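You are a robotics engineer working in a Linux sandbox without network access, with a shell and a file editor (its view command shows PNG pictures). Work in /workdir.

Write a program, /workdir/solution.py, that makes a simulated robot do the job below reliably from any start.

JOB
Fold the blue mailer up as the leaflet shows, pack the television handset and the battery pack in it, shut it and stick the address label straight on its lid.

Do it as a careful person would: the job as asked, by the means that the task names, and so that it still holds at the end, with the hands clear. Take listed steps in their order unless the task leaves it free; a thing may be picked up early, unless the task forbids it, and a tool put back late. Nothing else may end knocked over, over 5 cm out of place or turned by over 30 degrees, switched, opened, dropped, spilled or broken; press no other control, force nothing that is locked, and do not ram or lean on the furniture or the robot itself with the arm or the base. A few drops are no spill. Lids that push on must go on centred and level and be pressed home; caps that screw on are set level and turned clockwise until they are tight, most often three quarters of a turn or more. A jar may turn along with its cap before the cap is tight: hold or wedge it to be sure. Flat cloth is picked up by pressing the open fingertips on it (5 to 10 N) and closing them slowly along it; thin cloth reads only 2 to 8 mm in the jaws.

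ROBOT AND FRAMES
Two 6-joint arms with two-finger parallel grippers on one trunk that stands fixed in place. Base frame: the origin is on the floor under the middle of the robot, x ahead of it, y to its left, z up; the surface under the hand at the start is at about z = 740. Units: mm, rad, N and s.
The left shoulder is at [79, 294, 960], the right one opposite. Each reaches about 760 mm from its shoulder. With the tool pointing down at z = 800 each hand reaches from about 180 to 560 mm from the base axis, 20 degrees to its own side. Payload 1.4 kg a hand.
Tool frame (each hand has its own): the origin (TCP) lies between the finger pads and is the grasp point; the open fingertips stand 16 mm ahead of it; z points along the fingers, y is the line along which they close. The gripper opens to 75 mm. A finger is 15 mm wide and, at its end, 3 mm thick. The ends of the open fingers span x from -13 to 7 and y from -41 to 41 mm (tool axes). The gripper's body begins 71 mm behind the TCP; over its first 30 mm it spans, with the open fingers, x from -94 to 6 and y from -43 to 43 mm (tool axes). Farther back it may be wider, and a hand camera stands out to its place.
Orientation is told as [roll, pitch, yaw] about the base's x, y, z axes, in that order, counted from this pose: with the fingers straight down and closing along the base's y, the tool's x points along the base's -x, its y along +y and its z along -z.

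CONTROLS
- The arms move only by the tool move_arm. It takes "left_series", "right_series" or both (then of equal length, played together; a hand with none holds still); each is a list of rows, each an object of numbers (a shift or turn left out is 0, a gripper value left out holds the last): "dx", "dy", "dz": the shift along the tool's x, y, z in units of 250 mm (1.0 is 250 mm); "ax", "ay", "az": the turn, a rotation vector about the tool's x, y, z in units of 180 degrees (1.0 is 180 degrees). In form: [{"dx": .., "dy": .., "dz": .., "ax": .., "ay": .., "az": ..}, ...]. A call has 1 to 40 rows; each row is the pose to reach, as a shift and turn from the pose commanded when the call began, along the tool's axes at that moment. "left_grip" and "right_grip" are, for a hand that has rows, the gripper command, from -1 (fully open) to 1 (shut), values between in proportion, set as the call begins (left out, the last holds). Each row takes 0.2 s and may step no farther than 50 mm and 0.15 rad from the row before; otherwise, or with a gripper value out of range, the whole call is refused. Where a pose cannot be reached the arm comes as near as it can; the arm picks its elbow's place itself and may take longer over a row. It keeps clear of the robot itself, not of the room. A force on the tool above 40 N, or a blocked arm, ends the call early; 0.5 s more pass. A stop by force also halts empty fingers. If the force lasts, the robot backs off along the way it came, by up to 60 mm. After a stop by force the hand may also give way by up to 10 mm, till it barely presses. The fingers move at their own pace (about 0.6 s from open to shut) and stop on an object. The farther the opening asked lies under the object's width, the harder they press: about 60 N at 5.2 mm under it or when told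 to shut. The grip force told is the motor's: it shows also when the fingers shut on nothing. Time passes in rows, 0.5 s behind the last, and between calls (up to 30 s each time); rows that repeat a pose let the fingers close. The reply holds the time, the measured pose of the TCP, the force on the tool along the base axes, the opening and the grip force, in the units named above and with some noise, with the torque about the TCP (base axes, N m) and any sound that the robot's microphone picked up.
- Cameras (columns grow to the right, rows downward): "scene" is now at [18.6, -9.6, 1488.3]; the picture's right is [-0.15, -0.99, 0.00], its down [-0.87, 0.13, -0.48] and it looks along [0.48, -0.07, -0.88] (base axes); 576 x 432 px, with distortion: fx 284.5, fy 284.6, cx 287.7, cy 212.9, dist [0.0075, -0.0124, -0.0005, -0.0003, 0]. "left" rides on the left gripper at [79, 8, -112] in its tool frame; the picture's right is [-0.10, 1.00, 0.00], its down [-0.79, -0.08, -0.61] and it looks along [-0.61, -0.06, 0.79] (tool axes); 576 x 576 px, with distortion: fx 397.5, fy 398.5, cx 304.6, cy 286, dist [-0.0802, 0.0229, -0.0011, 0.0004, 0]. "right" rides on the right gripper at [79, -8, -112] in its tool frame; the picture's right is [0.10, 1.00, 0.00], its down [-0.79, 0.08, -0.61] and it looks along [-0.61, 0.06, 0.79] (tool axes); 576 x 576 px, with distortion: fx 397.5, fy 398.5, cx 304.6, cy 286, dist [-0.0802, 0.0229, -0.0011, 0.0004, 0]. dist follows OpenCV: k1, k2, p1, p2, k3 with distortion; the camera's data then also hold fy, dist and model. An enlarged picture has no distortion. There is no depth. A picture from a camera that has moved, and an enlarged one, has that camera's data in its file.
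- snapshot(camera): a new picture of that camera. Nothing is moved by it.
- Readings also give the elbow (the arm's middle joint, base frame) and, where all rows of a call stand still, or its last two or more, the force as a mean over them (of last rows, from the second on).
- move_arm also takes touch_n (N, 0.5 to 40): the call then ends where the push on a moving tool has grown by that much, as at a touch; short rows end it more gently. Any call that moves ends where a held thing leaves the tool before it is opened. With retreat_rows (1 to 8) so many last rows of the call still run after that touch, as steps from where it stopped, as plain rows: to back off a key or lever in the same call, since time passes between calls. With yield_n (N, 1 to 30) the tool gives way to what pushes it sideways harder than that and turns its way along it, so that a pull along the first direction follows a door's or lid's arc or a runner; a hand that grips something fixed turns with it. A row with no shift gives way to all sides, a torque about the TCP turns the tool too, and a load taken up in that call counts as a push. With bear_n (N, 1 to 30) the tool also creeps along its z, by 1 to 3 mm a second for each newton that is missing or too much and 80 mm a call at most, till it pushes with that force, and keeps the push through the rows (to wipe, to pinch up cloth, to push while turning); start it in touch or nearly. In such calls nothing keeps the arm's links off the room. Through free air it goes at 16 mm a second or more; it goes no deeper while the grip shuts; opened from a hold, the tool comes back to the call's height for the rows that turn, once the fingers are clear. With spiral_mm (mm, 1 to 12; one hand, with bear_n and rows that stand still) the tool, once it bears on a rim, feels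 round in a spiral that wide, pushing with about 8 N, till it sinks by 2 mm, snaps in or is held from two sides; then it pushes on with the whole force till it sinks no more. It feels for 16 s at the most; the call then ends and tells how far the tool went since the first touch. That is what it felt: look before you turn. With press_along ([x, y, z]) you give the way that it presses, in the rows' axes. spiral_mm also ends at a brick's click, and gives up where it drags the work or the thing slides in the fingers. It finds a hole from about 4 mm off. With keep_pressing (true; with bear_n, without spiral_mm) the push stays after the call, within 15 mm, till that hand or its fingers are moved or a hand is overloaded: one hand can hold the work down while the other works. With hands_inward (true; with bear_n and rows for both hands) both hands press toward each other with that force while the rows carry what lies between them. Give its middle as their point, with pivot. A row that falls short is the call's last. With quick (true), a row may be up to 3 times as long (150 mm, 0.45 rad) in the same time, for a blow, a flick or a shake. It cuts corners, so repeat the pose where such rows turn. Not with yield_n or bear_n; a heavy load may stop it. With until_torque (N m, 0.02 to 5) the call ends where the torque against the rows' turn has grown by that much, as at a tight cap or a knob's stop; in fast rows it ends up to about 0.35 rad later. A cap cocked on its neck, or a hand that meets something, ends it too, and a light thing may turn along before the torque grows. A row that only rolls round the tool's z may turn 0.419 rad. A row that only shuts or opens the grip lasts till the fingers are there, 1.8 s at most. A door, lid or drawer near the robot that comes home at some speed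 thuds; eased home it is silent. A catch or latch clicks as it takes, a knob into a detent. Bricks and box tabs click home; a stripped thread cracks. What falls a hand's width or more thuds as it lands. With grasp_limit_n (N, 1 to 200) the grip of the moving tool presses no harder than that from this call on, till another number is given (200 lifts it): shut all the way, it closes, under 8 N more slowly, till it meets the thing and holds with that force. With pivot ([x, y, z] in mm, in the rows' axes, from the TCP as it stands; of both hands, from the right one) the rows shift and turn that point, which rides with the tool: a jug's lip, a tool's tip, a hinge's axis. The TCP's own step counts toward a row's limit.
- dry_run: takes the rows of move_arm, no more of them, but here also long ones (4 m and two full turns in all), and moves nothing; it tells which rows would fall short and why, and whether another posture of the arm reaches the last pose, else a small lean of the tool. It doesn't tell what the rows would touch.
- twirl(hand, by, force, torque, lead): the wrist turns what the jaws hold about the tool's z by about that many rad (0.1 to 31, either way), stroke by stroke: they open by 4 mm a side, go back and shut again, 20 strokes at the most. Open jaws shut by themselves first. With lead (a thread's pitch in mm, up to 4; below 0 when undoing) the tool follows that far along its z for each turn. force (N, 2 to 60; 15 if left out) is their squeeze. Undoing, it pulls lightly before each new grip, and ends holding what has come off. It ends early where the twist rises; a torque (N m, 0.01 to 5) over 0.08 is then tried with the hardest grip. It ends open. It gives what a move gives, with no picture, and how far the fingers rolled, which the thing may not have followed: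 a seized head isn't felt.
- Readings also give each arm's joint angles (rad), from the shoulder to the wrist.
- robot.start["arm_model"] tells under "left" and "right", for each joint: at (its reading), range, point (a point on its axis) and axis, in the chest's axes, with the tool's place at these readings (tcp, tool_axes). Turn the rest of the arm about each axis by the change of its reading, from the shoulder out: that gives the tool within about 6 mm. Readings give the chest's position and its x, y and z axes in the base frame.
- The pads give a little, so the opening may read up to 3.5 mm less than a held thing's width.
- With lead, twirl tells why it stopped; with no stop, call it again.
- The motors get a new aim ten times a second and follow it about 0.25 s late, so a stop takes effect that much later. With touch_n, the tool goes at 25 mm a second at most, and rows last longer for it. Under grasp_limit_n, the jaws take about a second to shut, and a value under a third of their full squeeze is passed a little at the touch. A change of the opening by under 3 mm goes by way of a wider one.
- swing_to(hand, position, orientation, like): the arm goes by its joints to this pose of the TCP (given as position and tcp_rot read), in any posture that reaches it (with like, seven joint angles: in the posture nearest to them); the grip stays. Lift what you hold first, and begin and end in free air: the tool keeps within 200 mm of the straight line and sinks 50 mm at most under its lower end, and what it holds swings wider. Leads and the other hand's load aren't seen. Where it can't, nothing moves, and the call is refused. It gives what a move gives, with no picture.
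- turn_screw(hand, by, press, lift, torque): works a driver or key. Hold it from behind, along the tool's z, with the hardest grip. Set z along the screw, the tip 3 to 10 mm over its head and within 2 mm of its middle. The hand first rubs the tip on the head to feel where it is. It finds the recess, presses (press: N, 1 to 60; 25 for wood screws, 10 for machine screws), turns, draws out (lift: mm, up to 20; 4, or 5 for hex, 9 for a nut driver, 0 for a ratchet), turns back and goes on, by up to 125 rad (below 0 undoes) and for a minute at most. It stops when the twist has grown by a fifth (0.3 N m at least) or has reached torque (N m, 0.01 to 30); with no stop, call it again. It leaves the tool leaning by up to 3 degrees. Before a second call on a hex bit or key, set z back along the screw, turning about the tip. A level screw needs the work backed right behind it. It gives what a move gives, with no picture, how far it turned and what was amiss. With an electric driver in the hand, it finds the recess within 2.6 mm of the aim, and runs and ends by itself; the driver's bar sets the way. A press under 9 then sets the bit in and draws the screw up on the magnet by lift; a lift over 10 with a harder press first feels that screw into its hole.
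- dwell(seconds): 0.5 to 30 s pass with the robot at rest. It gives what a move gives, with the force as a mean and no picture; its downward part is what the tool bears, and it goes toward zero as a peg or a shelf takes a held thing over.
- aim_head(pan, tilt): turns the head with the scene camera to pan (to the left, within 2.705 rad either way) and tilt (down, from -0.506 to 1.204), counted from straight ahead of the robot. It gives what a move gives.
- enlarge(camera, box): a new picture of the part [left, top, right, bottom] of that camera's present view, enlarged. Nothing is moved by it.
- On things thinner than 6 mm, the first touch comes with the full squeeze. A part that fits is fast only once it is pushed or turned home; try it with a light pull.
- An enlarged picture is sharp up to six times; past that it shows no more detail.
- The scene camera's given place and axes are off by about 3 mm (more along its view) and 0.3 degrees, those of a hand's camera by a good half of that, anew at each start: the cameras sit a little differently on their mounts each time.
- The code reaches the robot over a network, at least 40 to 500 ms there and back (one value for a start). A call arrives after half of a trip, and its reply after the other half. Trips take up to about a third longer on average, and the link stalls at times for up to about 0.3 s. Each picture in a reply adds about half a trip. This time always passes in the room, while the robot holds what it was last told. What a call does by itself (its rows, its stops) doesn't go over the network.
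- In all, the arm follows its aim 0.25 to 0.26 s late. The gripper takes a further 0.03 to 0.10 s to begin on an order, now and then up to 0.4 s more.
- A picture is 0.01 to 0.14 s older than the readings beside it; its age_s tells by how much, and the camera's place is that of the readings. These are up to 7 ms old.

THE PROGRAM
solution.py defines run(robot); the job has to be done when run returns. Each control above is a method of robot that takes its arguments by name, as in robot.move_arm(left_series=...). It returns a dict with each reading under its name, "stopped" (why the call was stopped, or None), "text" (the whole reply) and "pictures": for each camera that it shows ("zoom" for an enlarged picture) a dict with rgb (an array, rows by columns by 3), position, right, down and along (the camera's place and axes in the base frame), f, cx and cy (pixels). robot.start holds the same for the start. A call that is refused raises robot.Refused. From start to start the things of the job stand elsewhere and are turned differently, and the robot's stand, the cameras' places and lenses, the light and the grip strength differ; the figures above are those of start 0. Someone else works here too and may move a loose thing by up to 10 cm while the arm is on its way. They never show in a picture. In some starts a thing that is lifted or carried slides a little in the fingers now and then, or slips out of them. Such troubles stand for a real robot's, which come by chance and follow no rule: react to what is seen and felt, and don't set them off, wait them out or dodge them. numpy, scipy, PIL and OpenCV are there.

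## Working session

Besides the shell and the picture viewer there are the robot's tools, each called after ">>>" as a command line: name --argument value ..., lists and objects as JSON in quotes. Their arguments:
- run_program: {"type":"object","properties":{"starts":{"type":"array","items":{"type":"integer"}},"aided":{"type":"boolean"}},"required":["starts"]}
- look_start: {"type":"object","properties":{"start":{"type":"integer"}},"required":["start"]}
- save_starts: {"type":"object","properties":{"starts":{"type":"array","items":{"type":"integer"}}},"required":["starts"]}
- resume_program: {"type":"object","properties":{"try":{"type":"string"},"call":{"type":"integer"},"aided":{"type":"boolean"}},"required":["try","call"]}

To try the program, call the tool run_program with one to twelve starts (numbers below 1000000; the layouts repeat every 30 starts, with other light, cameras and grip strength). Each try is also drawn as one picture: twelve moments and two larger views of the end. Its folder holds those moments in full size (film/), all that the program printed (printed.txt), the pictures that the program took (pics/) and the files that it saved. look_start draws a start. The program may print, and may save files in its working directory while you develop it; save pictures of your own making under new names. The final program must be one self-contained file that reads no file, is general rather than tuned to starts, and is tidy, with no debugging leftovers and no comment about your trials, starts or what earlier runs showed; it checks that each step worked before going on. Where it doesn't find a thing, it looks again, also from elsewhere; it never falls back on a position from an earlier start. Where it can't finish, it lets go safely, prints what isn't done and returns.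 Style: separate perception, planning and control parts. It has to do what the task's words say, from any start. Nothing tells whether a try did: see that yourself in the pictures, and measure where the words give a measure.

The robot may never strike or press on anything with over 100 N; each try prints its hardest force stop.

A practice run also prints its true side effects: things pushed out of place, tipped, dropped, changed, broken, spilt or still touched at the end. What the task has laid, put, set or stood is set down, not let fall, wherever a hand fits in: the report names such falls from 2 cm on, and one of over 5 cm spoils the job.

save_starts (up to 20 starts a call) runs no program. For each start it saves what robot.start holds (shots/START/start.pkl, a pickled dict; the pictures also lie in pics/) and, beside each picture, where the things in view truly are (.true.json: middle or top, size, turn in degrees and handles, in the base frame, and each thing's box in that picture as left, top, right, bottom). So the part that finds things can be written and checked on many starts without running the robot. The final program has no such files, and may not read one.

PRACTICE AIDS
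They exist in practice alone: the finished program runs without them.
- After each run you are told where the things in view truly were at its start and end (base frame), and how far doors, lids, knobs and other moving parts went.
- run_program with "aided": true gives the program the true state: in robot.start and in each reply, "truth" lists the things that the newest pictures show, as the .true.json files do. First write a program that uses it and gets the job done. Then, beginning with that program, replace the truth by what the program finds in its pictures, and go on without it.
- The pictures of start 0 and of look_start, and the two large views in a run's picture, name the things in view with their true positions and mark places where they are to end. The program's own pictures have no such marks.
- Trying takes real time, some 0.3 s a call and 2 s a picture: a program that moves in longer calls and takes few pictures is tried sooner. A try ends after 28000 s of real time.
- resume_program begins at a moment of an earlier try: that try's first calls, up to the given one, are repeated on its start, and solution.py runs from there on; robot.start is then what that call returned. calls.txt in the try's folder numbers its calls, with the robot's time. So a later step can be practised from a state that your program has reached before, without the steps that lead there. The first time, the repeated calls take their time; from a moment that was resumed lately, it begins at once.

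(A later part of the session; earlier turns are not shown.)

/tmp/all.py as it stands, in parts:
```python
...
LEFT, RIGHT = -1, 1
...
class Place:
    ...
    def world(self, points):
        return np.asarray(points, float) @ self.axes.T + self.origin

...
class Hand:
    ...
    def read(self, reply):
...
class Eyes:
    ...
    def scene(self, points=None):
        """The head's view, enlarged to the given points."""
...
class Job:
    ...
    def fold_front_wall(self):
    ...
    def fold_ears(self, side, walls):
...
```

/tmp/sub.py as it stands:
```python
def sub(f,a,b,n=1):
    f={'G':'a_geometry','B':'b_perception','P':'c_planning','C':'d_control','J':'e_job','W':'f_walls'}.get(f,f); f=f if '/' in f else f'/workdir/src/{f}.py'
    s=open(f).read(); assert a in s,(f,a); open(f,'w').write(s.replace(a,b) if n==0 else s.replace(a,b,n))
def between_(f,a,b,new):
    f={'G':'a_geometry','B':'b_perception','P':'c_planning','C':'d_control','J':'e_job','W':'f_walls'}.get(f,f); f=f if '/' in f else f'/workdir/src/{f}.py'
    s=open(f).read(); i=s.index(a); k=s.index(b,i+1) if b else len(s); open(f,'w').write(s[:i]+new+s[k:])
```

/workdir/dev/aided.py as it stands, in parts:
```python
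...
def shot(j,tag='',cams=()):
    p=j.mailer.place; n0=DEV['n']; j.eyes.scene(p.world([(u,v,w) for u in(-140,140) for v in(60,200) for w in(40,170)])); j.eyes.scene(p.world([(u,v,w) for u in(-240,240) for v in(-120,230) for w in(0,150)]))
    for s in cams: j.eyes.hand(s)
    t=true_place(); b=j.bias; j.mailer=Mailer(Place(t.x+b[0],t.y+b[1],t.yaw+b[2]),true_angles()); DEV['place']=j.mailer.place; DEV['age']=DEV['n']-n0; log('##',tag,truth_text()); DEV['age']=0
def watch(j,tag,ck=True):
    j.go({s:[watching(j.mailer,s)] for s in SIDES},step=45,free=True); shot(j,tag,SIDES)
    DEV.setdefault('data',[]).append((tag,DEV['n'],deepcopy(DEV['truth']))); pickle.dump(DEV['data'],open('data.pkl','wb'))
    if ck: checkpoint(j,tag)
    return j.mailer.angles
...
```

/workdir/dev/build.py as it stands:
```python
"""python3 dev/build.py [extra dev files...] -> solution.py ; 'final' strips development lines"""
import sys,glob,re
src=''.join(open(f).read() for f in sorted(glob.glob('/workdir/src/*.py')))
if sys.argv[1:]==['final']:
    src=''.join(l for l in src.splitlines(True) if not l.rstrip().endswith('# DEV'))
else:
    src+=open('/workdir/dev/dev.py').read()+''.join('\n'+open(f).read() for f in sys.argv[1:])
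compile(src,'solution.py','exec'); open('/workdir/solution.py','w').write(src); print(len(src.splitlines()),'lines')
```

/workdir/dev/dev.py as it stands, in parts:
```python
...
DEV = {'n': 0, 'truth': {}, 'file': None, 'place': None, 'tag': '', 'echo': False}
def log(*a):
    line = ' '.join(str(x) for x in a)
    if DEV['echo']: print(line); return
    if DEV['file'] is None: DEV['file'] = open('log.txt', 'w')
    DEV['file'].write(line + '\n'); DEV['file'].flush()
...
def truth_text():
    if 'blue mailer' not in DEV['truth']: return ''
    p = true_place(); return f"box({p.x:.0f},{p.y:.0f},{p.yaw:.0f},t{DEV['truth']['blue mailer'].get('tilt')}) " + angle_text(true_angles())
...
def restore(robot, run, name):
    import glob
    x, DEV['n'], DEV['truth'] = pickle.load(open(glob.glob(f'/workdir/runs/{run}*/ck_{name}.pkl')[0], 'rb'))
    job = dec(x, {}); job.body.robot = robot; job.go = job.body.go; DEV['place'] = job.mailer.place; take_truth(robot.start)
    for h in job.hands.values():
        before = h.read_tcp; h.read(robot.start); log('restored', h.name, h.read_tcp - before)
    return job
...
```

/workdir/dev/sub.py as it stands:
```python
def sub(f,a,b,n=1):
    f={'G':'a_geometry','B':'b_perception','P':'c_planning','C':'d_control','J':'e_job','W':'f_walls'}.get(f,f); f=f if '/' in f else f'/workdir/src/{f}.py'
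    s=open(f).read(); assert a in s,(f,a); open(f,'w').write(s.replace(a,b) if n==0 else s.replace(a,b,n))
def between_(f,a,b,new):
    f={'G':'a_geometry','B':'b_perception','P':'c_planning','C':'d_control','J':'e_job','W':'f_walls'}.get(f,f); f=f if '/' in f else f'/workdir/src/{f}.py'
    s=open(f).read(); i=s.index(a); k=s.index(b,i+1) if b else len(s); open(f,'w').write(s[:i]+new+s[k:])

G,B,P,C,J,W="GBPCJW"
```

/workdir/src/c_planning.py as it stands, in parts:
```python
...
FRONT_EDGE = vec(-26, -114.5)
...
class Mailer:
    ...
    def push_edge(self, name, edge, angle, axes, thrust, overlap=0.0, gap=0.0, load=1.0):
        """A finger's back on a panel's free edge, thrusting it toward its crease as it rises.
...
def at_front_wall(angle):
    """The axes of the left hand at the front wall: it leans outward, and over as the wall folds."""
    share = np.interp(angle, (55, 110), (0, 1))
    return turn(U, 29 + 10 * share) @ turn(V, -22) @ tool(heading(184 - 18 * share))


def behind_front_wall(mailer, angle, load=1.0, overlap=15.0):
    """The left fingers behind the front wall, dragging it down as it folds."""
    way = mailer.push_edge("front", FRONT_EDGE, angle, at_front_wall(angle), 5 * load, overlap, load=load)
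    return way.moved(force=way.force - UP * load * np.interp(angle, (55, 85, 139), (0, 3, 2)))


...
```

```bash
cd /workdir && cat src/f_walls.py dev/r5.py dev/aided.py /tmp/t4.py
```

```text
    # ---- sliding the blank ----

    def slide(self, path, points):
        """Press both hands on the card and take it through the places of a path."""
        tracks = {}
        for side, point in points.items():
            spots = [place.world(point) for place in path]
            drags = [3 * step / max(np.linalg.norm(step), 20) for step in np.diff(spots, axis=0)]
            tracks[side] = [Way(spot, dragging(side, spot), drag - 10 * UP)
                            for spot, drag in zip(spots, [np.zeros(3)] + drags)]
        self.reach({side: track[0].moved(UP * 14) for side, track in tracks.items()},
                   dict.fromkeys(SIDES, 0))
        self.bear({side: track[0] for side, track in tracks.items()}, 10)
        self.go({side: track[1:] for side, track in tracks.items()}, step=18)
        for _ in range(4):
            lags = {side: (track[-1].point - self.hands[side].point()) * (1, 1, 0)
                    for side, track in tracks.items()}
            if max(map(np.linalg.norm, lags.values())) < 5:
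                break
            self.go({side: [self.hands[side].way.moved(lag, self.hands[side].way.force, 2)]
                     for side, lag in lags.items()})
        self.lift_off(SIDES)

    def square_up(self, goal, hindrance):
        """Slide and turn the flat blank to the place where it is folded."""
        for _ in range(8):
            place = self.mailer.place
            if place.distance(goal) < 12 and abs(wrap(place.yaw - goal.yaw)) < 4:
                return
            path = route(place, goal, *hindrance)
            beyond = [abs(p.yaw - place.yaw) > 52 for p in path] + [True]
            path = path[:beyond.index(True)]
            self.slide(path, drag_points(path))
            self.park()
            self.find_blank()
        raise Setback("the blank does not follow the hands")

    # ---- the back wall ----

    def open_wing(self):
        holder = self.mailer.way((-70, 170, CARD), tool(-V, 22, unit(V + U)))
        self.pry(RIGHT, ("wing", RIGHT), (138.5, 177), turn(V, -4) @ tool(-V, 6, V), holder, 50)
        self.lift_off(SIDES)

    def grip_wing(self, holder):
        """Hold the base down with the left hand and take the right wing in the other."""
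        mailer, gap = self.mailer, 42
        grip = on_wing(mailer, mailer.angles["back"], mailer.angles["lid"], 0)
        if mailer.angles["back"] < 15:
            lower = TIP - vec(0, gap / 2 + 3, 0)
            ways = [replace(grip, point=mailer.place.world(point), at=lower)
                    for point in ((160, 155, 45), (156, 178, 12), (152, 178, 3), (118, 178, 3))]
        else:
            ways = [grip.moved(-back * grip.axes @ UP) for back in (48, 0)]
        self.reach({LEFT: holder.moved(UP * 14), RIGHT: ways[0]}, {RIGHT: gap, LEFT: 0})
        self.bear({LEFT: holder}, 16)
        self.go({RIGHT: ways[1:]}, step=10)
        self.go({RIGHT: [grip.moved(rows=5)]}, {RIGHT: 0})

    def release_wing(self, wall, lid):
        """Let the creases spring back to about the given angles, and draw the fingers off."""
        free = on_wing(self.mailer, wall, lid, 0)
        self.go({RIGHT: [free]}, step=15)
        self.go({}, {RIGHT: 30})
        self.go({RIGHT: [free.moved(-50 * free.axes @ UP)]})
        self.lift_off(SIDES)

    def raise_lid(self):
        """Fold the back wall far enough for the lid to stay off the table."""
        mailer = self.mailer
        self.grip_wing(mailer.way((15, -22, CARD), tool(-U, 14, heading(30))))
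        self.go({RIGHT: [on_wing(mailer, wall, min(80 - wall, 0))
                        for wall in between(mailer.angles["back"], 96)]}, step=15)
        self.body.wait(3)
        self.go({RIGHT: [on_wing(mailer, 75, 0, 0.5)]}, step=15)
        self.release_wing(49, -2)

    def fold_back_wall(self):
        """Take the wall over by the lid's wing; the lid stays upright and so bends back."""
        mailer = self.mailer
        rest, lid = mailer.angles["back"], mailer.angles["lid"]
        self.grip_wing(mailer.way((15, -32, CARD), tool(-U, 22, heading(50))))
        self.go({LEFT: [self.hands[LEFT].way.moved(force=mailer.place.axes @ V * 3 - UP * 18)],
                 RIGHT: [on_wing(mailer, wall, np.interp(wall, (80, WALL_STOP), (lid, -62)))
                        for wall in between(rest, WALL_STOP)]}, step=15)
        self.crease(RIGHT)
        self.go({RIGHT: [on_wing(mailer, 112, -48, 0.4)]}, step=15)
        self.release_wing(86, -33)

    def shift_to(self, goal):
        """Slide the blank, whose side walls still lie flat, a short way."""
        place = self.mailer.place
        goal = replace(goal, yaw=place.yaw + wrap(goal.yaw - place.yaw))
        self.slide([place, goal], {side: vec(128 * side, -12, CARD) for side in SIDES})

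    # ---- the front wall and the ears ----

    def prop_front_wall(self):
        """Tip the blank up by its lid and let its front edge down on the left fingers."""
        mailer = self.mailer
        prop = mailer.way((FRONT_EDGE[0] + 9, FRONT_EDGE[1] + 14, 2), at_front_wall(0))
        self.reach({RIGHT: tipping(mailer, -10), LEFT: prop.moved(mailer.place.axes @ vec(0, -30, 14))},
                   dict.fromkeys(SIDES, 0))
        self.go({RIGHT: [tipping(mailer, angle) for angle in between(-10, 19, 3)]})
        DEV.get("hook", lambda *_: 0)("tipped")  # DEV
        self.go({LEFT: [prop.moved(UP * 6, rows=5)]})
        self.bear({LEFT: prop}, 6)
        self.go({RIGHT: [tipping(mailer, angle) for angle in between(19, -8, 4)]})
        DEV.get("hook", lambda *_: 0)("let down")  # DEV

    def fold_front_wall(self):
        rest = self.mailer.angles["front"]
        if rest < 15:
            self.prop_front_wall()
        mailer, ahead = self.mailer, self.mailer.place.axes @ V
        holder = mailer.way((10, 8, CARD), tool(heading(-14), 27, -U), (0, -2, -20))
        self.reach({RIGHT: holder.moved(UP * 30)}, {RIGHT: 0})
        if rest < 15:
            self.go({RIGHT: [holder.moved(UP * 14), holder.moved(UP * 4, -UP * 2, 5), replace(holder, rows=8)],
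                     LEFT: [self.hands[LEFT].way] * 2 + [self.hands[LEFT].way.moved(force=4 * ahead - 3 * UP)]})
            DEV.get("hook", lambda *_: 0)("propped")  # DEV
            self.go({LEFT: [replace(behind_front_wall(mailer, a, overlap=27), rows=2) for a in between(24, 58, 8)]})
            DEV.get("hook", lambda *_: 0)("raised")  # DEV
            self.go({LEFT: [behind_front_wall(mailer, 35, 0, 27).moved(-8 * ahead)]})
            rest = mailer.angles["front"] = rest_after(58)
        else:
            self.bear({RIGHT: holder})
            self.reach({LEFT: behind_front_wall(mailer, rest, 0).moved(-14 * ahead)}, {LEFT: 0})
        self.take_edge(LEFT, behind_front_wall(mailer, rest))
        self.go({LEFT: [behind_front_wall(mailer, a) for a in between(rest, WALL_STOP, 10)]}, step=15)
        DEV.get("hook", lambda *_: 0)("over")  # DEV
        self.crease(LEFT)
        self.go({LEFT: [behind_front_wall(mailer, *way) for way in ((112, 0.4), (80, 0), (60, 0))]},
                step=15)
        self.lift_off(SIDES, 70)

    def fold_ears(self, side, walls):
        mailer = self.mailer
        holder = mailer.way((-140 * side, -12, CARD), tool(-side * U - 0.4 * V, 22, side * U))
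        self.reach({-side: holder.moved(UP * 14), side: watching(mailer, side)}, dict.fromkeys(SIDES, 0))
        self.bear({-side: holder}, 14)
        rests = {wall: mailer.angles[wall + " ear", side] for wall in walls}
        if rests.get("back", 90) < 28:
            rests["back"] = self.nudge_back_ear(side)
        for wall, rest in rests.items():
            self.twist_ear(side, wall, rest)
        self.lift_off([-side], 70)
        self.withdraw()

    def nudge_back_ear(self, side):
        """Push a back ear out from under the wing; tell the angle at which it will rest."""
        mailer, top = self.mailer, 92
        rest, outward = mailer.angles["back ear", side], mailer.place.axes @ U * side
        start = behind_ear(mailer, side, rest, 0, 13)
        self.reach({side: start.moved(40 * outward)})
        self.go({side: [start] + [behind_ear(mailer, side, a) for a in between(rest, top)]}, step=12)
        self.go({side: [self.hands[side].way.moved(force=self.hands[side].way.force, rows=4),
                        behind_ear(mailer, side, 60, 0), behind_ear(mailer, side, 40, 0).moved(35 * outward)]})
        self.lift_off([side], 70)
        return rest_after(top) - 4

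    def twist_ear(self, side, wall, rest):
        """Take an ear in the fingers and turn it far enough for it to rest square to its wall."""
        mailer, first = self.mailer, max(rest, 14)
        grip = on_ear(mailer, wall, side, first)
        astride = replace(grip, point=on_ear(mailer, wall, side, rest).point)
        self.reach({side: astride.moved(-48 * astride.axes @ UP)}, {side: 34})
        self.go({side: [astride]}, step=15)
        self.go({side: [grip.moved(rows=5)]}, {side: 0}, grasp_limit_n=25)
        self.go({side: [on_ear(mailer, wall, side, angle) for angle in between(first, 150)]})
        self.body.wait(10)
        self.go({side: [on_ear(mailer, wall, side, angle) for angle in between(150, 90)]})
        self.go({}, {side: 18}, grasp_limit_n=200)
        self.lift_off([side], 55)

    # ---- the side walls ----

    def roll_side_wall(self, side):
        mailer, gap = self.mailer, 52
        holder = holding(mailer, -side).moved(force=mailer.place.axes @ vec(3 * side, 0, -16))
        axes = turn(V, -4 * side) @ tool(-V, 4, V)
        self.pry(side, ("inner", side), vec(side * 224.5, 0), axes, holder, 54)
        rest = [self.mailer.angles[name, side] for name in ("outer", "top", "inner")]
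        self.take_edge(side, rolling(self.mailer, side, rest[0], rest[1], gap), gap)
        self.go({side: [rolling(self.mailer, side, *angles, gap) for angles in ROLL[:6]]}, step=12)
        DEV.get("hook", lambda *_: 0)("over")  # DEV
        tool_axes = tool(-V, 4, V)
        for width, height in ((52, 56), (48, 44), (40, 34), (28, 27), (16, 24)):
            way = mailer.way((side * (102 - width / 2), -5, height), tool_axes, -UP * 3, rows=2)
            self.go({side: [way]}, {side: width})
        DEV.get("hook", lambda *_: 0)("near")  # DEV
        way = mailer.way((side * 95, -5, 24), tool_axes, rows=6)
        self.go({side: [way]}, {side: 6})
        DEV.get("hook", lambda *_: 0)("pinched")  # DEV
        self.go({}, {side: 45})
        self.lift_off(SIDES, 70)
@guarded
def run(robot):
    DEV['quiet']=('scene','hand','park','checkpoint','lift_off','bear','watch','calibrate','reach')
    j=restore(robot,'046','shift')
    j.raise_front_wall(); watch(j,'pried')
    j.fold_front_wall()
    if watch(j,'front')['front']<70: return
    for s in (LEFT,RIGHT): j.fold_ears(s,('front','back')); shot(j)
    A=watch(j,'ears')
def aided_look(self, camera='scene'):
    if type(self.body.robot).__name__ == 'Sim':
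        self.body.call('snapshot', camera=camera); self.mailer = Mailer(true_place(), true_angles()); DEV['place'] = self.mailer.place
    else: shot(self)
Job.look = aided_look
def shot(j,tag='',cams=()):
    p=j.mailer.place; n0=DEV['n']; j.eyes.scene(p.world([(u,v,w) for u in(-140,140) for v in(60,200) for w in(40,170)])); j.eyes.scene(p.world([(u,v,w) for u in(-240,240) for v in(-120,230) for w in(0,150)]))
    for s in cams: j.eyes.hand(s)
    t=true_place(); b=j.bias; j.mailer=Mailer(Place(t.x+b[0],t.y+b[1],t.yaw+b[2]),true_angles()); DEV['place']=j.mailer.place; DEV['age']=DEV['n']-n0; log('##',tag,truth_text()); DEV['age']=0
def watch(j,tag,ck=True):
    j.go({s:[watching(j.mailer,s)] for s in SIDES},step=45,free=True); shot(j,tag,SIDES)
    DEV.setdefault('data',[]).append((tag,DEV['n'],deepcopy(DEV['truth']))); pickle.dump(DEV['data'],open('data.pkl','wb'))
    if ck: checkpoint(j,tag)
    return j.mailer.angles
from copy import deepcopy
exec(open('/workdir/dev/h.py').read())
DEV['quiet']+=('lift_off',)
sim=Sim(Place(415,72,-89),[]); j=Job(sim); j.park(gaps={1:0,-1:0}); sim.rec=True
sim.set_angles({'back':82,'lid':-34,('wing',RIGHT):24,('back ear',1):-15,('back ear',-1):-15}); sim.run(.5,None); j.look(); j.withdraw(); j.look(); n=sim.n
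try: j.fold_front_wall(); j.withdraw(); j.look(); keep(sim,j,'front')
except Setback as e: print(e)
print(truth_text()); film(sim,(n+5,sim.n-2),eye=(480,-200,170),at=(0,-20,60))
```

```bash
cd /workdir && cat dev/sim.py dev/h.py dev/dev.py
```

```text
"""My own rough physics model (from measurements) with the robot's call interface."""
import mujoco, pickle, time
from copy import deepcopy
from scipy.spatial import ConvexHull
def nm(k): return k if isinstance(k,str) else k[0].replace(' ','_')+('R' if k[1]>0 else 'L')
TRUTHNAME={'front':'front wall','back':'back wall','lid':'lid','flap':'tuck flap'}
for s_,w_ in((1,'right'),(-1,'left')):
    for k_,t_ in(('front ear','front ear'),('back ear','back ear'),('wing','lid wing'),('outer','outer wall'),('top','wall top'),('inner','inner wall')): TRUTHNAME[k_,s_]=w_+' '+t_
def S(a,k=1e-3): return ' '.join(f'{x*k:.6g}' for x in np.ravel(a))
def QU(R): return S(np.roll(Rotation.from_matrix(R).as_quat(),1),1)
def finger_pieces(s):
    L=[(16,-6,8,3),(0,-19.5,8,6),(-15,-32,8,8),(-36,-50,9,15),(-58,-90,10,22)]
    return [np.array([(x,s*y,z) for z,a,b,t in L[i:i+2] for x in(a,b) for y in(0,t)],float) for i in range(4)]
def cyl(c0,c1,r,n=12):
    c0,c1=np.array(c0,float),np.array(c1,float); z=unit(c1-c0); x=unit(np.cross(z,[.3,.5,.81])); y=np.cross(z,x)
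    return np.array([c+r*(x*cos(a)+y*sin(a)) for c in(c0,c1) for a in np.arange(n)*360/n])
def box(lo,hi): return np.array([(x,y,z) for x in(lo[0],hi[0]) for y in(lo[1],hi[1]) for z in(lo[2],hi[2])],float)
def hand_pieces(side):
    return {'body':box((-94,-43,-90),(6,43,-60)),'motor':cyl((-44,0,-88),(-44,0,-170),35),'stick':cyl((0,0,-105),(85,-8*side,-125),7,6),
            'cam':(box((-21,-21,-25),(21,21,2))@turn(V,-37.6).T+(79,-8*side,-112))}
class Refused(Exception): pass
class Sim:
    Refused=Refused
    def __init__(s,place,items=(),feeder=None,mu=(0.6,0.5,0.4),seed=0,kk=1.0,neg=140):
        st=pickle.load(open('/workdir/shots/7/start.pkl','rb')); s.model=st['arm_model']; s.shapes=[]; meshes=[]
        def geom(name,body,P,col,cls,mass=None):
            meshes.append(f'<mesh name="{name}" vertex="{S(P)}" inertia="convex"/>'); s.shapes.append((name,body,P,col))
            return f'<geom name="{name}" type="mesh" mesh="{name}" class="{cls}" '+(f'mass="{mass}"' if mass else '')+'/>'
        s.arms={h:Arm(s.model[h],vec(0,0,960)) for h in('left','right')}; X=''; act=''; excl=''
        for side in SIDES:
            h=HAND_NAME[side]; A=s.arms[h]; close=''
            for j in range(6):
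                X+=f'<body name="{h}{j}" gravcomp="1"><joint name="{h}{j}" pos="{S(A.points[j])}" axis="{S(A.axes[j],1)}" ref="{A.home[j]}" range="{A.low[j]} {A.high[j]}" armature="{.032 if j<3 else .002}" damping="{5 if j<3 else 1.2}" frictionloss="{[.35,1.05,.95,.07,.07,.07][j]}" solimpfriction=".99 .999 .001" solreffriction=".004 1"/>'
                X+=f'<inertial pos="{S((A.points[j]+A.points[min(j+1,5)])/2)}" mass="{[.3,1.4,1,.45,.4,.3][j]}" diaginertia=".001 .001 .001"/>'; close+='</body>'
                act+=f'<position joint="{h}{j}" kp="{80 if j<3 else 10}"/>'
                if j in(1,2): X+=geom(f'{h}_link{j}',f'{h}{j}',cyl(A.points[j],A.points[j+1],34),(225,225,225),h)
                if j==3:
                    X+=geom(f'{h}_wrist',f'{h}{j}',cyl(A.points[3]-A.axes[3]*35,A.points[3]+A.axes[3]*35,34),(70,70,70),h)
                    X+=geom(f'{h}_wrist2',f'{h}{j}',cyl(A.tcp+A.tool@(-44,0,-166)+A.axes[4]*-30,A.tcp+A.tool@(-44,0,-166)+A.axes[4]*100,31),(70,70,70),h)
            X+=f'<body name="{h}tool" pos="{S(A.tcp)}" quat="{QU(A.tool)}" gravcomp="1">'
            for n,P in hand_pieces(side).items(): X+=geom(f'{h}_{n}',h+'tool',P,(90,90,90),h,.08)
            for f in(1,-1):
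                X+=f'<body name="{h}f{f}" gravcomp="1"><joint name="{h}f{f}" type="slide" axis="0 {f} 0" range="0 .0375" solreflimit=".004 1" solimplimit=".99 .999 .001" armature=".3" damping="60"/>'
                for i,P in enumerate(finger_pieces(f)): X+=geom(f'{h}_f{"+" if f>0 else "-"}{i}',f'{h}f{f}',P,(140,120,110),h,.01)
                X+='</body>'; act+=f'<position joint="{h}f{f}" kp="23000" forcerange="-60 60"/>'
            X+='</body>'+close
        def slab(out,panel,name):
            P=out.copy()
            lines=[PANELS[k] for k in PANELS if PANELS[k].parent==name]+([panel] if panel.parent else [])
            for L in lines:
                n=np.cross(L.axis,UP); d=(P-L.hinge)@n; sg=np.sign(d.mean())
                P+=np.where(np.abs(d)<.5,sg*1.15,0)[:,None]*n
            return np.vstack([P+UP*1.1,P-UP*1.1])
        def body(k):
            p=PANELS[k]; n=nm(k); o=''
            area=abs(np.cross(p.outline,np.roll(p.outline,-1,0))[:,2].sum())/2; m=area*.5e-6
            if p.parent is None:
                o+=f'<body name="base" pos="{S(place.origin)}" quat="{QU(place.axes)}"><freejoint name="box"/>'
                parts=[((-89.5,-52.9),(89.5,52.9))]+[((min(a*93,a*97.2),-52.9),(max(a*93,a*97.2),52.9)) for a in(1,-1)]
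                for i,(lo,hi) in enumerate(parts): o+=geom(f'base{i}','base',box((*lo,0),(*hi,2.2)),(60,110,190),'card',m if i==0 else 1e-4)
            else:
                d=(p.outline-p.hinge)@np.cross(p.axis,UP); on=p.outline[np.abs(d)<.5]@p.axis; K=kk*.25*(on.max()-on.min())/108
                o+=f'<body name="{n}"><joint name="{n}" pos="{S(p.hinge)}" axis="{S(p.axis,1)}" range="{np.radians(-neg)} {np.radians(140)}" stiffness="{K}" damping="{K*.03}" frictionloss="{K*.017}" armature="2e-5" solreflimit=".004 1" solimplimit=".97 .99 .001"/>'
                o+=geom(n,n,slab(p.outline,p,k),(60,110,190),'card',m)
                if k[0]=='inner':
                    for a in(1,-1): o+=geom(f'{n}tab{a}',n,np.array([(k[1]*u,a*v,w) for u,v in((224,17),(227.3,19.5),(227.3,36.5),(224,39)) for w in(0,2.2)]),(220,220,240),'card',1e-5)
            return o+''.join(body(c) for c in PANELS if PANELS[c].parent==k)+'</body>'
        X+=body('base'); s.items=items
        for name,size,pl,mass,col in items:
            n=name.split()[0]; X+=f'<body name="{n}" pos="{S(pl.origin+UP*size[2]/2)}" quat="{QU(pl.axes)}"><freejoint/>'+geom(n,n,box(-np.array(size)/2,np.array(size)/2),col,'item',mass)+'</body>'
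        X+=geom('plate','world',box((-100,-450,800),(150,450,848)),(50,50,55),'plate')
        if feeder: X+=geom('feeder','world',feeder.world(box((-60,-60,0),(60,60,75))),(40,40,50),'item')
        s.shapes.append(('table','world',box((150,-550,730),(800,550,740)),(130,150,135)))
        xml=f'''<mujoco><compiler angle="radian" autolimits="true"/><option timestep=".002" integrator="implicitfast" cone="elliptic" impratio="10"><flag multiccd="enable"/></option>
<default><geom solref=".004 1" solimp=".97 .995 .001" condim="3"/>
<default class="left"><geom contype="1" conaffinity="14" friction="{mu[0]}" priority="2"/></default><default class="right"><geom contype="2" conaffinity="13" friction="{mu[0]}" priority="2"/></default>
<default class="card"><geom contype="4" conaffinity="7" friction="{mu[2]}"/></default><default class="item"><geom contype="4" conaffinity="7" friction=".6" priority="1"/></default><default class="plate"><geom contype="8" conaffinity="0"/></default></default>
<asset>{''.join(meshes)}</asset><worldbody><geom name="table" type="plane" pos="0 0 .74" size="2 2 1" contype="4" conaffinity="7" friction="{mu[1]}" priority="1"/>{X}</worldbody>
<equality>{''.join(f'<joint joint1="{h}f1" joint2="{h}f-1" solref=".004 1" solimp=".99 .999 .001"/>' for h in s.arms)}</equality>
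<contact><exclude body1="leftf1" body2="leftf-1"/>{''.join(f'<exclude body1="{nm(("outer",a))}" body2="{nm(("inner",a))}"/>' for a in SIDES)}</contact><actuator>{act}</actuator></mujoco>'''
        s.m=mujoco.MjModel.from_xml_string(xml); s.d=mujoco.MjData(s.m); m=s.m
        s.jq={h:np.array([m.joint(f'{h}{j}').qposadr[0] for j in range(6)]) for h in s.arms}; s.ja={'right':np.arange(6),'left':np.arange(8,14)}
        s.keys=[k for k in PANELS if k!='base']; s.hq=np.array([m.joint(nm(k)).qposadr[0] for k in s.keys])
        s.hj=np.array([m.joint(nm(k)).id for k in s.keys]); s.hl=kk*np.array([crease_length(k) for k in s.keys])
        s.qc={h:A.home.copy() for h,A in s.arms.items()}; s.cmd={h:A.pose(A.home) for h,A in s.arms.items()}; s.g={h:.0375 for h in s.arms}; s.gc=dict(s.g)
        for h in s.arms:
            for f in(1,-1): s.d.qpos[m.joint(f'{h}f{f}').qposadr[0]]=.0375
        s.frames=[]; s.seen={}; s.n=0; s.rec=False; s.verbose=True; s.run(0.1,None); s.start=dict(s.reply(),arm_model=s.model)
    def save(s): return deepcopy((s.d.qpos.copy(),s.d.qvel.copy(),s.m.qpos_spring.copy(),s.qc,s.cmd,s.g,s.gc,s.m.actuator_forcerange.copy()))
    def load(s,x):
        q,v,r,s.qc,s.cmd,s.g,s.gc,fr=deepcopy(x); s.d.qpos[:]=q; s.d.qvel[:]=v; s.m.qpos_spring[s.hq]=r[s.hq]; s.m.actuator_forcerange[:]=fr; mujoco.mj_forward(s.m,s.d)
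    def set_angles(s,A):
        for k,a in A.items(): i=s.hq[s.keys.index(k)]; s.d.qpos[i]=s.m.qpos_spring[i]=np.radians(a)
    def run(s,T,path):
        m,d=s.m,s.d; f=np.zeros(6)
        for i in range(int(round(T/.02))):
            for h in s.arms:
                if path and h in path:
                    Q=path[h]; t=np.clip((i*.02-.15)/.2,0,len(Q)-1); k=min(int(t),len(Q)-2); s.qc[h]=Q[k]+(Q[k+1]-Q[k])*(t-k)
                d.ctrl[s.ja[h]]=s.qc[h]; s.gc[h]+=np.clip(s.g[h]-s.gc[h],-.0013,.0013); d.ctrl[s.ja[h][-1]+1:s.ja[h][-1]+3]=s.gc[h]
            mujoco.mj_step(m,d,10)
            q=d.qpos[s.hq]; r=m.qpos_spring[s.hq]; y=np.radians(15)
            sg=np.sign(q); aq=np.abs(q); ar=r*sg; on=(aq>y)&(aq-ar>y)
            ar=np.where(on,np.maximum(ar,.55*(aq-y)),ar); ar=np.where(on&(.68*(aq-y)>ar),ar+(.68*(aq-y)-ar)*.02/5,ar); m.qpos_spring[s.hq]=np.where(on,ar*sg,r)
            ar=np.abs(m.qpos_spring[s.hq]); far=y+ar/.55; m.jnt_stiffness[s.hj]=s.hl*(1.3+.0105*np.degrees(far))/1000/(far-ar)
            if i%3==0:
                for c in range(d.ncon):
                    a,b=m.geom(d.contact.geom1[c]).name,m.geom(d.contact.geom2[c]).name
                    if b.startswith(('left','right')) and not a.startswith(('left','right')): a,b=b,a
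                    if a.startswith(('left','right')):
                        mujoco.mj_contactForce(m,d,c,f); s.seen[a,b]=max(s.seen.get((a,b),0),np.linalg.norm(f[:3]))
            if s.rec and i%10==0: s.frames.append((d.time,s.n,d.qpos.copy()))
    def place(s):
        b=s.d.body('base'); R=b.xmat.reshape(3,3); return Place(*(b.xpos[:2]*1000),np.degrees(np.arctan2(R[1,0],R[0,0]))),np.degrees(np.arccos(min(1,R[2,2])))
    def angles(s): return dict(zip(s.keys,np.degrees(s.d.qpos[s.hq])))
    def reply(s):
        pl,tilt=s.place(); r={'t':round(s.d.time,1),'stopped':None,'text':'','pictures':{},'chest position':[0,0,960.]}
        r['truth']=[{'name':'blue mailer','centre':[pl.x,pl.y,741],'yaw':pl.yaw,'tilt':round(tilt)}]+[{'name':'blue mailer '+TRUTHNAME[k],'now':a} for k,a in s.angles().items()]
        for name,*_ in s.items:
            b=s.d.body(name.split()[0]); R=b.xmat.reshape(3,3); r['truth'].append({'name':name,'centre':(b.xpos*1000).round(1).tolist(),'yaw':np.degrees(np.arctan2(R[1,0],R[0,0])),'tilt':round(np.degrees(np.arccos(min(1,R[2,2]))))})
        for h,A in s.arms.items():
            q=s.d.qpos[s.jq[h]]; p,R=A.pose(q); w=-np.linalg.solve(A.jacobian(q,np.zeros(3)).T,(s.qc[h]-q)*np.r_[[8e4]*3,[1e4]*3])
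            r.update({h+'_position':p,h+'_tcp_rot':Rotation.from_matrix(R@TOOL_DOWN).as_euler('xyz'),h+'_joint angles':np.insert(q,2,0),h+'_wrist_force':w[:3],h+'_torque':w[3:]/1000,
                      h+'_finger_gap':sum(s.d.joint(f'{h}f{f}').qpos[0] for f in(1,-1))*1000,h+'_grasp_force':abs(s.d.actuator_force[s.ja[h][-1]+1])})
        return r
    def move_arm(s,left_series=None,right_series=None,left_grip=None,right_grip=None,grasp_limit_n=None,**k):
        path={}; s.n+=1
        for h,rows,g in(('left',left_series,left_grip),('right',right_series,right_grip)):
            if not rows: continue
            p0,R0=s.cmd[h]; Q=[s.qc[h]]; prev=(p0,R0); assert len(rows)<=40
            for r in rows:
                p=p0+R0@vec(*(r.get(a,0) for a in('dx','dy','dz')))*250; R=R0@rotation(vec(*(r.get(a,0) for a in('ax','ay','az')))*np.pi)
                assert np.linalg.norm(p-prev[0])<=50 and np.linalg.norm(rotvec(R@prev[1].T))<=.15; prev=(p,R)
                q,e=s.arms[h].solve(p,R,Q[-1]); Q.append(q)
                if e>1: print('SIM falls short',h,p.round(),round(e,1))
            s.cmd[h]=prev; path[h]=Q; n=len(rows)
            if g is not None: s.g[h]=(1-g)/2*.0375-(.0026 if g==1 else 0)
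            if grasp_limit_n: a=s.ja[h][-1]+1; s.m.actuator_forcerange[a:a+2]=(-min(60,grasp_limit_n),60)
        s.run(n*.2+.7,path); return s.reply()
    def dwell(s,seconds): s.n+=1; s.run(seconds,None); return s.reply()
    def snapshot(s,camera): return {'truth':s.reply()['truth'],'pictures':{},'text':'','stopped':None}
    def contacts(s):
        o={}
        for (a,b),f in s.seen.items():
            if f>.3 and not(a[:5]==b[:5]): o.setdefault(a.replace('left_','L.').replace('right_','R.'),[]).append(f'{b}:{f:.0f}')
        s.seen={}; return ' '.join(f'{a}>{",".join(v)}' for a,v in sorted(o.items()))
    def draw(s,eye,at,size=(400,300),f=520,qpos=None):
        d=s.d
        if qpos is not None: d=mujoco.MjData(s.m); d.qpos[:]=qpos; mujoco.mj_kinematics(s.m,d)
        eye=np.array(eye,float); z=unit(at-eye); x=unit(np.cross(z,UP)); C=np.array([x,np.cross(z,x),z]); Wd,H=size
        im=np.full((H,Wd,3),245,np.uint8); Z=np.zeros((H,Wd)); ID=np.zeros((H,Wd),np.int32); gx,gy=np.meshgrid((np.arange(Wd)-Wd/2)/f,(np.arange(H)-H/2)/f); fid=0
        for name,body,P,col in s.shapes:
            if name=='plate' or 'link1' in name: continue
            b=d.body(body); Pw=P@b.xmat.reshape(3,3).T+b.xpos*1000; Pc=(Pw-eye)@C.T
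            if Pc[:,2].min()<20 and name!='table': continue
            hull=ConvexHull(Pc); eqs=np.unique(hull.equations.round(4),axis=0)
            for e in eqs:
                if e[3]<=0: continue
                on=Pc[np.abs(Pc@e[:3]+e[3])<.15]
                if len(on)<3: continue
                mask=np.zeros((H,Wd),np.uint8)
                if name=='table':
                    if abs((e[:3]@C)[2])<.9: continue
                    mask[:]=1
                else: cv2.fillConvexPoly(mask,cv2.convexHull((on[:,:2]/on[:,2:]*f+(Wd/2,H/2)).round().astype(np.int32)),1)
                yy,xx=np.nonzero(mask); inv=np.clip(-(gx[yy,xx]*e[0]+gy[yy,xx]*e[1]+e[2])/e[3],0 if name=='table' else 1/on[:,2].max(),1 if name=='table' else 1/on[:,2].min()); k=inv>Z[yy,xx]; yy,xx=yy[k],xx[k]
                Z[yy,xx]=inv[k]; im[yy,xx]=np.array(col)*(.65+.35*((e[:3]@C)@unit(vec(-.3,-.4,.85)))); fid+=1; ID[yy,xx]=fid if name[:4] not in('left','righ') else hash(name)%9999+1000
        im[(ID!=np.roll(ID,1,0))|(ID!=np.roll(ID,1,1))]//=2
        return im
import glob
open('/tmp/all.py','w').write(''.join(open(f).read() for f in sorted(glob.glob('/workdir/src/*.py'))))
for f_ in ['/tmp/all.py','/workdir/dev/dev.py','/workdir/dev/sim.py','/workdir/dev/aided.py']: exec(compile(open(f_).read(),f_,'exec'))
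from PIL import Image,ImageDraw
DEV['echo']=True
ITEMS=[('television handset',(136,42,18),Place(380,380,30),.11,(30,30,30)),('battery pack',(60,45,16),Place(520,360,10),.08,(230,200,30))]
def film(sim,calls=None,n=12,eye=(-250,-420,330),at=(0,20,50),cols=4,size=(380,300),f=560,out='/workdir/pics/s.png',place=None,times=None):
    F=[x for x in sim.frames if calls is None or calls[0]<=x[1]<=calls[1]]; P=place or sim.place()[0]; ims=[]
    for i in (np.linspace(0,len(F)-1,n).round().astype(int) if times is None else [np.argmin([abs(x[0]-t) for x in F]) for t in times]):
        im=Image.fromarray(sim.draw(P.world(eye),P.world(at),size,f,F[i][2])); ImageDraw.Draw(im).text((3,3),f'[{F[i][1]}] {F[i][0]:.1f}',fill=(200,0,0),font_size=14); ims.append(np.array(im))
    while len(ims)%cols: ims.append(ims[0]*0)
    Image.fromarray(np.vstack([np.hstack(ims[k:k+cols]) for k in range(0,len(ims),cols)])).save(out)
class Eyes:
    def __init__(s,body): pass
def keep(sim,j,name):
    pickle.dump((sim.save(),{s:(tuple(h.told[:4]),vars(h.told.way),h.sag) for s,h in j.hands.items()}),open(f'/tmp/state_{name}.pkl','wb'))
def back(sim,j,name):
    st,H=pickle.load(open(f'/tmp/state_{name}.pkl','rb')); sim.load(st); r=sim.reply()
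    for s,h in j.hands.items(): h.read(r); h.told=Row(*H[s][0],Way(**H[s][1])); h.sag=H[s][2]
    j.look()
exec(open('/workdir/dev/clear.py').read())
DEV['quiet']=('park','aided_look','reach','bear')
class Kin(Sim):
    """no physics: the arms stand where they are told, less the push"""
    def run(s,T,path):
        for h in s.arms:
            if path and h in path: s.qc[h]=path[h][-1]
            s.d.qpos[s.jq[h]]=s.qc[h] if not hasattr(s,'job') else s.goal.get(h,s.qc[h])
        mujoco.mj_kinematics(s.m,s.d)
def kin(place,angles,items=()):
    sim=Kin(place,items); j=Job(sim); sim.job=j; sim.goal={}; rows0=j.body._rows
    def rows(ways):
        r=rows0(ways)
        for s in r: sim.goal[HAND_NAME[s]]=r[s][-1].goal
        return r
    j.body._rows=rows; j.park(gaps={1:0,-1:0}); sim.set_angles(angles); j.look(); return sim,j
Kin.__name__='Sim'
def scan(tag,angles,f,places):
    """plan a step without physics at several places; print the worst margins"""
    global log
    old=log; out=[]
    for P in places:
        near={}
        def log(*a):
            if str(a[0]).strip()=='NEAR':
                for k,v in a[1].items():
                    if v[0]<near.get(k,(99,))[0]: near[k]=v
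        try: sim,j=kin(Place(*P),angles); f(j); r=''
        except Setback as e: r=str(e)[4:]
        out.append(f"{P}: {r} "+' '.join(f'{k}={v[0]}'+(' '+v[2] if len(v)>2 else '') for k,v in near.items()))
    log=old; print(tag,' | '.join(out))


# ---- development helpers (never part of the final file) ----
import os, pickle, time
np.set_printoptions(precision=1, suppress=True, linewidth=200)
TRUTHNAME = {'front': 'front wall', 'back': 'back wall', 'lid': 'lid', 'flap': 'tuck flap'}
SHORT = {'front': 'F', 'back': 'B', 'lid': 'L', 'flap': 'T'}
for s_, w_ in ((1, 'right'), (-1, 'left')):
    for k_, t_, a_ in (('front ear', 'front ear', 'fe'), ('back ear', 'back ear', 'be'), ('wing', 'lid wing', 'w'), ('outer', 'outer wall', 'o'), ('top', 'wall top', 't'), ('inner', 'inner wall', 'i')):
        TRUTHNAME[k_, s_] = w_ + ' ' + t_; SHORT[k_, s_] = w_[0].upper() + a_
DEV = {'n': 0, 'truth': {}, 'file': None, 'place': None, 'tag': '', 'echo': False}
def log(*a):
    line = ' '.join(str(x) for x in a)
    if DEV['echo']: print(line); return
    if DEV['file'] is None: DEV['file'] = open('log.txt', 'w')
    DEV['file'].write(line + '\n'); DEV['file'].flush()
def take_truth(reply):
    for t in reply.get('truth') or []: DEV['truth'][t['name']] = dict(t, n=DEV['n'])
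def true_angles():
    return {k: DEV['truth'].get('blue mailer ' + n, {'now': 0.0})['now'] for k, n in TRUTHNAME.items()}
def true_place(name='blue mailer'):
    t = DEV['truth'][name]; return Place(t['centre'][0], t['centre'][1], t['yaw'])
def angle_text(A): return ' '.join(f'{SHORT[k]}={a:.0f}' + '?' * (DEV['truth'].get('blue mailer ' + TRUTHNAME[k], {}).get('n', 0) < DEV['n'] - DEV.get('age', 0)) for k, a in A.items() if abs(a) > 1.5)
def truth_text():
    if 'blue mailer' not in DEV['truth']: return ''
    p = true_place(); return f"box({p.x:.0f},{p.y:.0f},{p.yaw:.0f},t{DEV['truth']['blue mailer'].get('tilt')}) " + angle_text(true_angles())
def trace(body, name, reply):
    import sys
    DEV['n'] += 1; take_truth(reply)
    f = sys._getframe(2); names = []
    while f and len(names) < 2:
        if f.f_code.co_name not in ('go', 'call', 'wait', '<lambda>', '<listcomp>', '<dictcomp>', 'move'): names.append(f.f_code.co_name)
        f = f.f_back
    o = f"[{DEV['n']}] {'<'.join(names)}"
    if 'left_position' in reply:
        P = DEV['place'] or Place(0, 0, 0); o += f" t={reply['t']:.0f}"
        for h in body.hands.values():
            if np.linalg.norm(h.read_tcp - getattr(h, 'logged', 0)) > 1.5 or abs(h.gap - getattr(h, 'lgap', 0)) > 1.5:
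                o += f" |{h.name[0]}{P.local(h.point()).round().astype(int)} F{(h.force @ P.axes).round().astype(int)} g{h.gap:.0f}"; h.logged = h.read_tcp; h.lgap = h.gap
        for line in reply['text'].split('\n'):
            if line and not line.startswith(('t:', 'left_', 'right_', 'chest', 'head', 'left joints', 'right joints', 'stops so far')): o += '\n      > ' + line[:200]
    quiet = DEV.get('quiet') and any(q in names[0] for q in DEV['quiet']) and '>' not in o
    if reply.get('truth') and not quiet:
        now = truth_text().split(); o += ' ' + ' '.join(x for x in now if x not in DEV.get('last', ()) and x[-1] != '?'); DEV['last'] = [x.rstrip('?') for x in now]
    if type(body.robot).__name__ == 'Sim': o += '   ' + body.robot.contacts()
    if not quiet: log(o.rstrip())
def guarded(f):
    def run(robot):
        import traceback
        t0 = time.time(); take_truth(robot.start)
        try: f(robot)
        except Exception as e: log(traceback.format_exc()); print('EXC', repr(e)[:150])
        log('real time', round(time.time() - t0))
    return run
def enc(x, memo):
    t = type(x)
    if t.__name__ in ('Thing',): return ('@thing', x.name)
    if isinstance(x, tuple) and hasattr(x, '_fields'): return ('@nt', t.__name__, [enc(v, memo) for v in x])
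    if t in (list, tuple): return t(enc(v, memo) for v in x)
    if t is dict: return ('@dict', [(enc(k, memo), enc(v, memo)) for k, v in x.items()])
    if globals().get(t.__name__) is t and hasattr(x, '__dict__'):
        if id(x) in memo: return ('@ref', id(x))
        memo[id(x)] = 1
        return ('@obj', t.__name__, id(x), {k: enc(v, memo) for k, v in vars(x).items() if k not in ('robot', 'go') and not (t.__name__ == 'Picture' and k in ('rgb', 'blue', 'green', 'light'))})
    return x
def dec(x, memo):
    if type(x) is tuple and x and isinstance(x[0], str):
        if x[0] == '@thing': return [t for t in (HANDSET, BATTERY, LABEL, FEEDER) if t.name == x[1]][0]
        if x[0] == '@nt': return globals()[x[1]](*[dec(v, memo) for v in x[2]])
        if x[0] == '@dict': return {dec(k, memo): dec(v, memo) for k, v in x[1]}
        if x[0] == '@ref': return memo[x[1]]
        if x[0] == '@obj':
            o = memo[x[2]] = object.__new__(globals()[x[1]]); o.__dict__.update({k: dec(v, memo) for k, v in x[3].items()}); return o
    if type(x) in (list, tuple): return type(x)(dec(v, memo) for v in x)
    return x
def checkpoint(job, name):
    if type(job.body.robot).__name__ == 'Sim': return
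    job.body.wait(0.5); job.body.sounds = ''
    pickle.dump((enc(job, {}), DEV['n'], DEV['truth']), open(f'ck_{name}.pkl', 'wb')); log(f"=== checkpoint {name} at call {DEV['n']}"); print('ck', name, DEV['n'])
def restore(robot, run, name):
    import glob
    x, DEV['n'], DEV['truth'] = pickle.load(open(glob.glob(f'/workdir/runs/{run}*/ck_{name}.pkl')[0], 'rb'))
    job = dec(x, {}); job.body.robot = robot; job.go = job.body.go; DEV['place'] = job.mailer.place; take_truth(robot.start)
    for h in job.hands.values():
        before = h.read_tcp; h.read(robot.start); log('restored', h.name, h.read_tcp - before)
    return job
BALLS=np.array([[93, 1, -121, 8], [89, 0, -35, 6], [-20, -16, -60, 17], [24, -106, -93, -6], [-44, -3, -216, 43], [-152, -44, -94, -6], [-114, 85, -103, -10], [-148, -5, -29, -31], [-118, -8, -197, 25], [-118, 0, -165, 32], [-80, -30, -28, 2], [18, 6, -155, 19], [-56, -27, -180, 14], [-173, -79, -72, -14], [-96, 16, -75, 8], [-32, 5, -176, 31], [-54, -4, -30, 10], [-88, -47, -76, 4]],float); BLINK=[5, 5, 5, 5, 5, 5, 5, 5, 4, 4, 5, 2, 4, 2, 5, 5, 5, 5]
def link_frames(arm,q):
    total,shift,out=np.eye(3),np.zeros(3),[]
    for point,axis,angle in zip(arm.points,arm.axes,q-arm.home):
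        step=rotation(axis*angle); shift=shift+total@(point-step@point); total=total@step
        M=np.eye(4); M[:3,:3]=total; M[:3,3]=shift; out.append(M)
    return np.array(out)
def balls(arm,q,cache={}):
    key=arm.points[0,1]>0
    if key not in cache:
        T=np.eye(4); T[:3,3],T[:3,:3]=arm.pose(np.zeros(6)); cache[key]=np.linalg.inv(link_frames(arm,np.zeros(6)))@T
    M=(link_frames(arm,q)@cache[key])[BLINK]; return np.einsum('kij,kj->ki',M[:,:3,:3],BALLS[:,:3])+M[:,:3,3]
def arms_gap(a,b):
    D=np.linalg.norm(a[:,None]-b[None],axis=2)-BALLS[:,3][:,None]-BALLS[:,3][None]; i,j=np.unravel_index(D.argmin(),D.shape)
    return D.min(),f'{BLINK[i]}{BALLS[i,:3].astype(int).tolist()}>{BLINK[j]}{BALLS[j,:3].astype(int).tolist()}'.replace(' ','')
def check_rows(body,rows):
    worst={}; q={s:h.arm.solve(h.told.tcp,h.told.axes,h.told.goal)[0] for s,h in body.hands.items()}
    for i in range(0,len(next(iter(rows.values())))):
        for s in rows:
            r=rows[s][i]; h=body.hands[s]; q[s]=h.arm.solve(r.tcp,r.axes,q[s])[0]
            for k,x in((h.name+' trunk',trunk_gap(r.tcp,r.axes)+8),(h.name+' joint',np.degrees(np.minimum(q[s]-h.arm.low,h.arm.high-q[s]).min())*4)):
                if x<worst.get(k,(8,))[0]: worst[k]=(round(x),i)
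        x,w=arms_gap(*(balls(body.hands[s].arm,q[s]) for s in(LEFT,RIGHT)))
        if x<worst.get('arms',(8,))[0]: worst['arms']=(round(x),i,w)
    if worst: log('   NEAR',worst)
```

```bash
cd /workdir && cat > /tmp/ed.py <<'EOF'
exec(open('/workdir/dev/sub.py').read())
between_(P,'def behind_front_wall','def behind_ear','''def behind_front_wall(mailer, angle, load=1.0, overlap=15.0):
    """The left fingers behind the front wall as it folds."""
    thrust = load * np.interp(angle, (45, 70), (5, 0))
    return mailer.push_edge("front", FRONT_EDGE, angle, at_front_wall(angle), thrust, overlap, load=load)


''')
EOF
python3 /tmp/ed.py; time python3 /tmp/t4.py 2>&1 | cut -c1-230
```

```text
[1] park<<module> t=2 |r[ 250 -331  245] F[ 1  1 -4] g-0 |l[250 330 245] F[7 0 4] g-0 box(415,72,-89,t0)
[2] aided_look<<module> B=81 L=-35 Rbe=-15 Rw=24 Lbe=-15
[3] withdraw<<module> t=5 |r[229 -41 128] F[ 0 -6  0] g-0 |l[-230  -41  127] F[ 4 -5 -1] g-0 B=80
[4] aided_look<<module>
[6] prop_front_wall<fold_front_wall t=13 |r[ 37 130  80] F[ 19 -20  -3] g-0 box(419,72,-89,t17) B=79 L=-36 Rbe=-13 Lbe=-13
[7] prop_front_wall<fold_front_wall t=15 |l[-15 -99  10] F[-3 -5  5] g-0
[9] prop_front_wall<fold_front_wall t=20 |r[ 35  85 105] F[-12  11   2] g-0 box(418,72,-89,t14) B=81 L=-35   L.f-0>table:10 R.f+0>lid:0
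[11] fold_front_wall<<module> t=26 |r[ 9 11  5] F[-2  5 22] g-0 box(421,73,-90,t0) F=23 B=80 Rbe=-15 Lbe=-15   L.f+0>front:20 L.f+1>front:20 L.f+2>front:2 L.f-0>table:25 R.f+0>base0:8 R.f-0>base0:40
[12] fold_front_wall<<module> t=29 |l[-16 -84  27] F[-1 -8 -7] g-0 F=49   L.f+0>front:4 L.f+1>front:4 L.f-0>table:10 R.f-0>base0:23
[13] fold_front_wall<<module> t=31 |l[ -10 -108   13] F[0 2 6] g-0 box(422,73,-90,t0) F=19   L.f+0>front:6 L.f+1>front:6 R.f-0>base0:24
[14] take_edge<fold_front_wall t=32 |l[ -15 -122   13] F[ 4  5 -5] g-0    R.f-0>base0:19
[15] take_edge<fold_front_wall t=34 |l[ -15 -103   14] F[-4 -7  5] g-0 F=23   L.f+0>front:3 R.f-0>base0:24
   NEAR {'arms': (2, 10, '5[-20,-16,-60]>5[-114,85,-103]')}
[16] fold_front_wall<<module> t=37 |r[ 8 13  5] F[-1  4 21] g-0 |l[-18 -16  39] F[ -3 -11  13] g-0 box(426,74,-92,t0) F=129   L.f+0>front:11 R.f-0>base0:24
[17] crease<fold_front_wall t=44 |l[-19 -19  35] F[-2 -8 11] g-0 box(427,74,-92,t0)   L.f+0>front:11 R.f-0>base0:23
[18] crease<fold_front_wall t=50 |r[ 7 11  5] F[-1  4 21] g-0 |l[-19 -21  33] F[-2 -8 11] g-0 F=128   L.f+0>front:11 R.f+2>front:2 R.f-0>base0:24
[19] fold_front_wall<<module> t=52 |l[-15 -83  41] F[-2  0 -6] g-0 F=76 B=81   L.f+0>front:11 R.f+2>front:2 R.f-0>base0:24
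[21] withdraw<<module> t=59 |r[232 -37 134] F[ 2  8 -1] g-0 |l[-232  -40  130] F[ 4 -8  0] g-0 B=80
[22] aided_look<<module>
box(427,74,-92,t0) F=76 B=80 L=-35 Rbe=-15 Rw=24 Lbe=-15
real	0m18.917s
user	0m18.327s
sys	0m0.304s
```

```bash
cd /workdir && cat > dev/r5.py <<'EOF'
@guarded
def run(robot):
    DEV['quiet']=('scene','hand','park','checkpoint','lift_off','bear','watch','calibrate','reach')
    j=restore(robot,'046','shift')
    def hook(tag):
        p=j.mailer.place; j.eyes.scene(p.world([(u,v,w) for u in(-160,160) for v in(-130,130) for w in(0,120)])); log('##',tag,truth_text())
    DEV['hook']=hook
    j.fold_front_wall()
    if watch(j,'front')['front']<68: return
    for s in (LEFT,RIGHT): j.fold_ears(s,('front','back')); shot(j)
    A=watch(j,'ears')
EOF
python3 dev/build.py dev/aided.py dev/r5.py
```

```text
1576 lines
```

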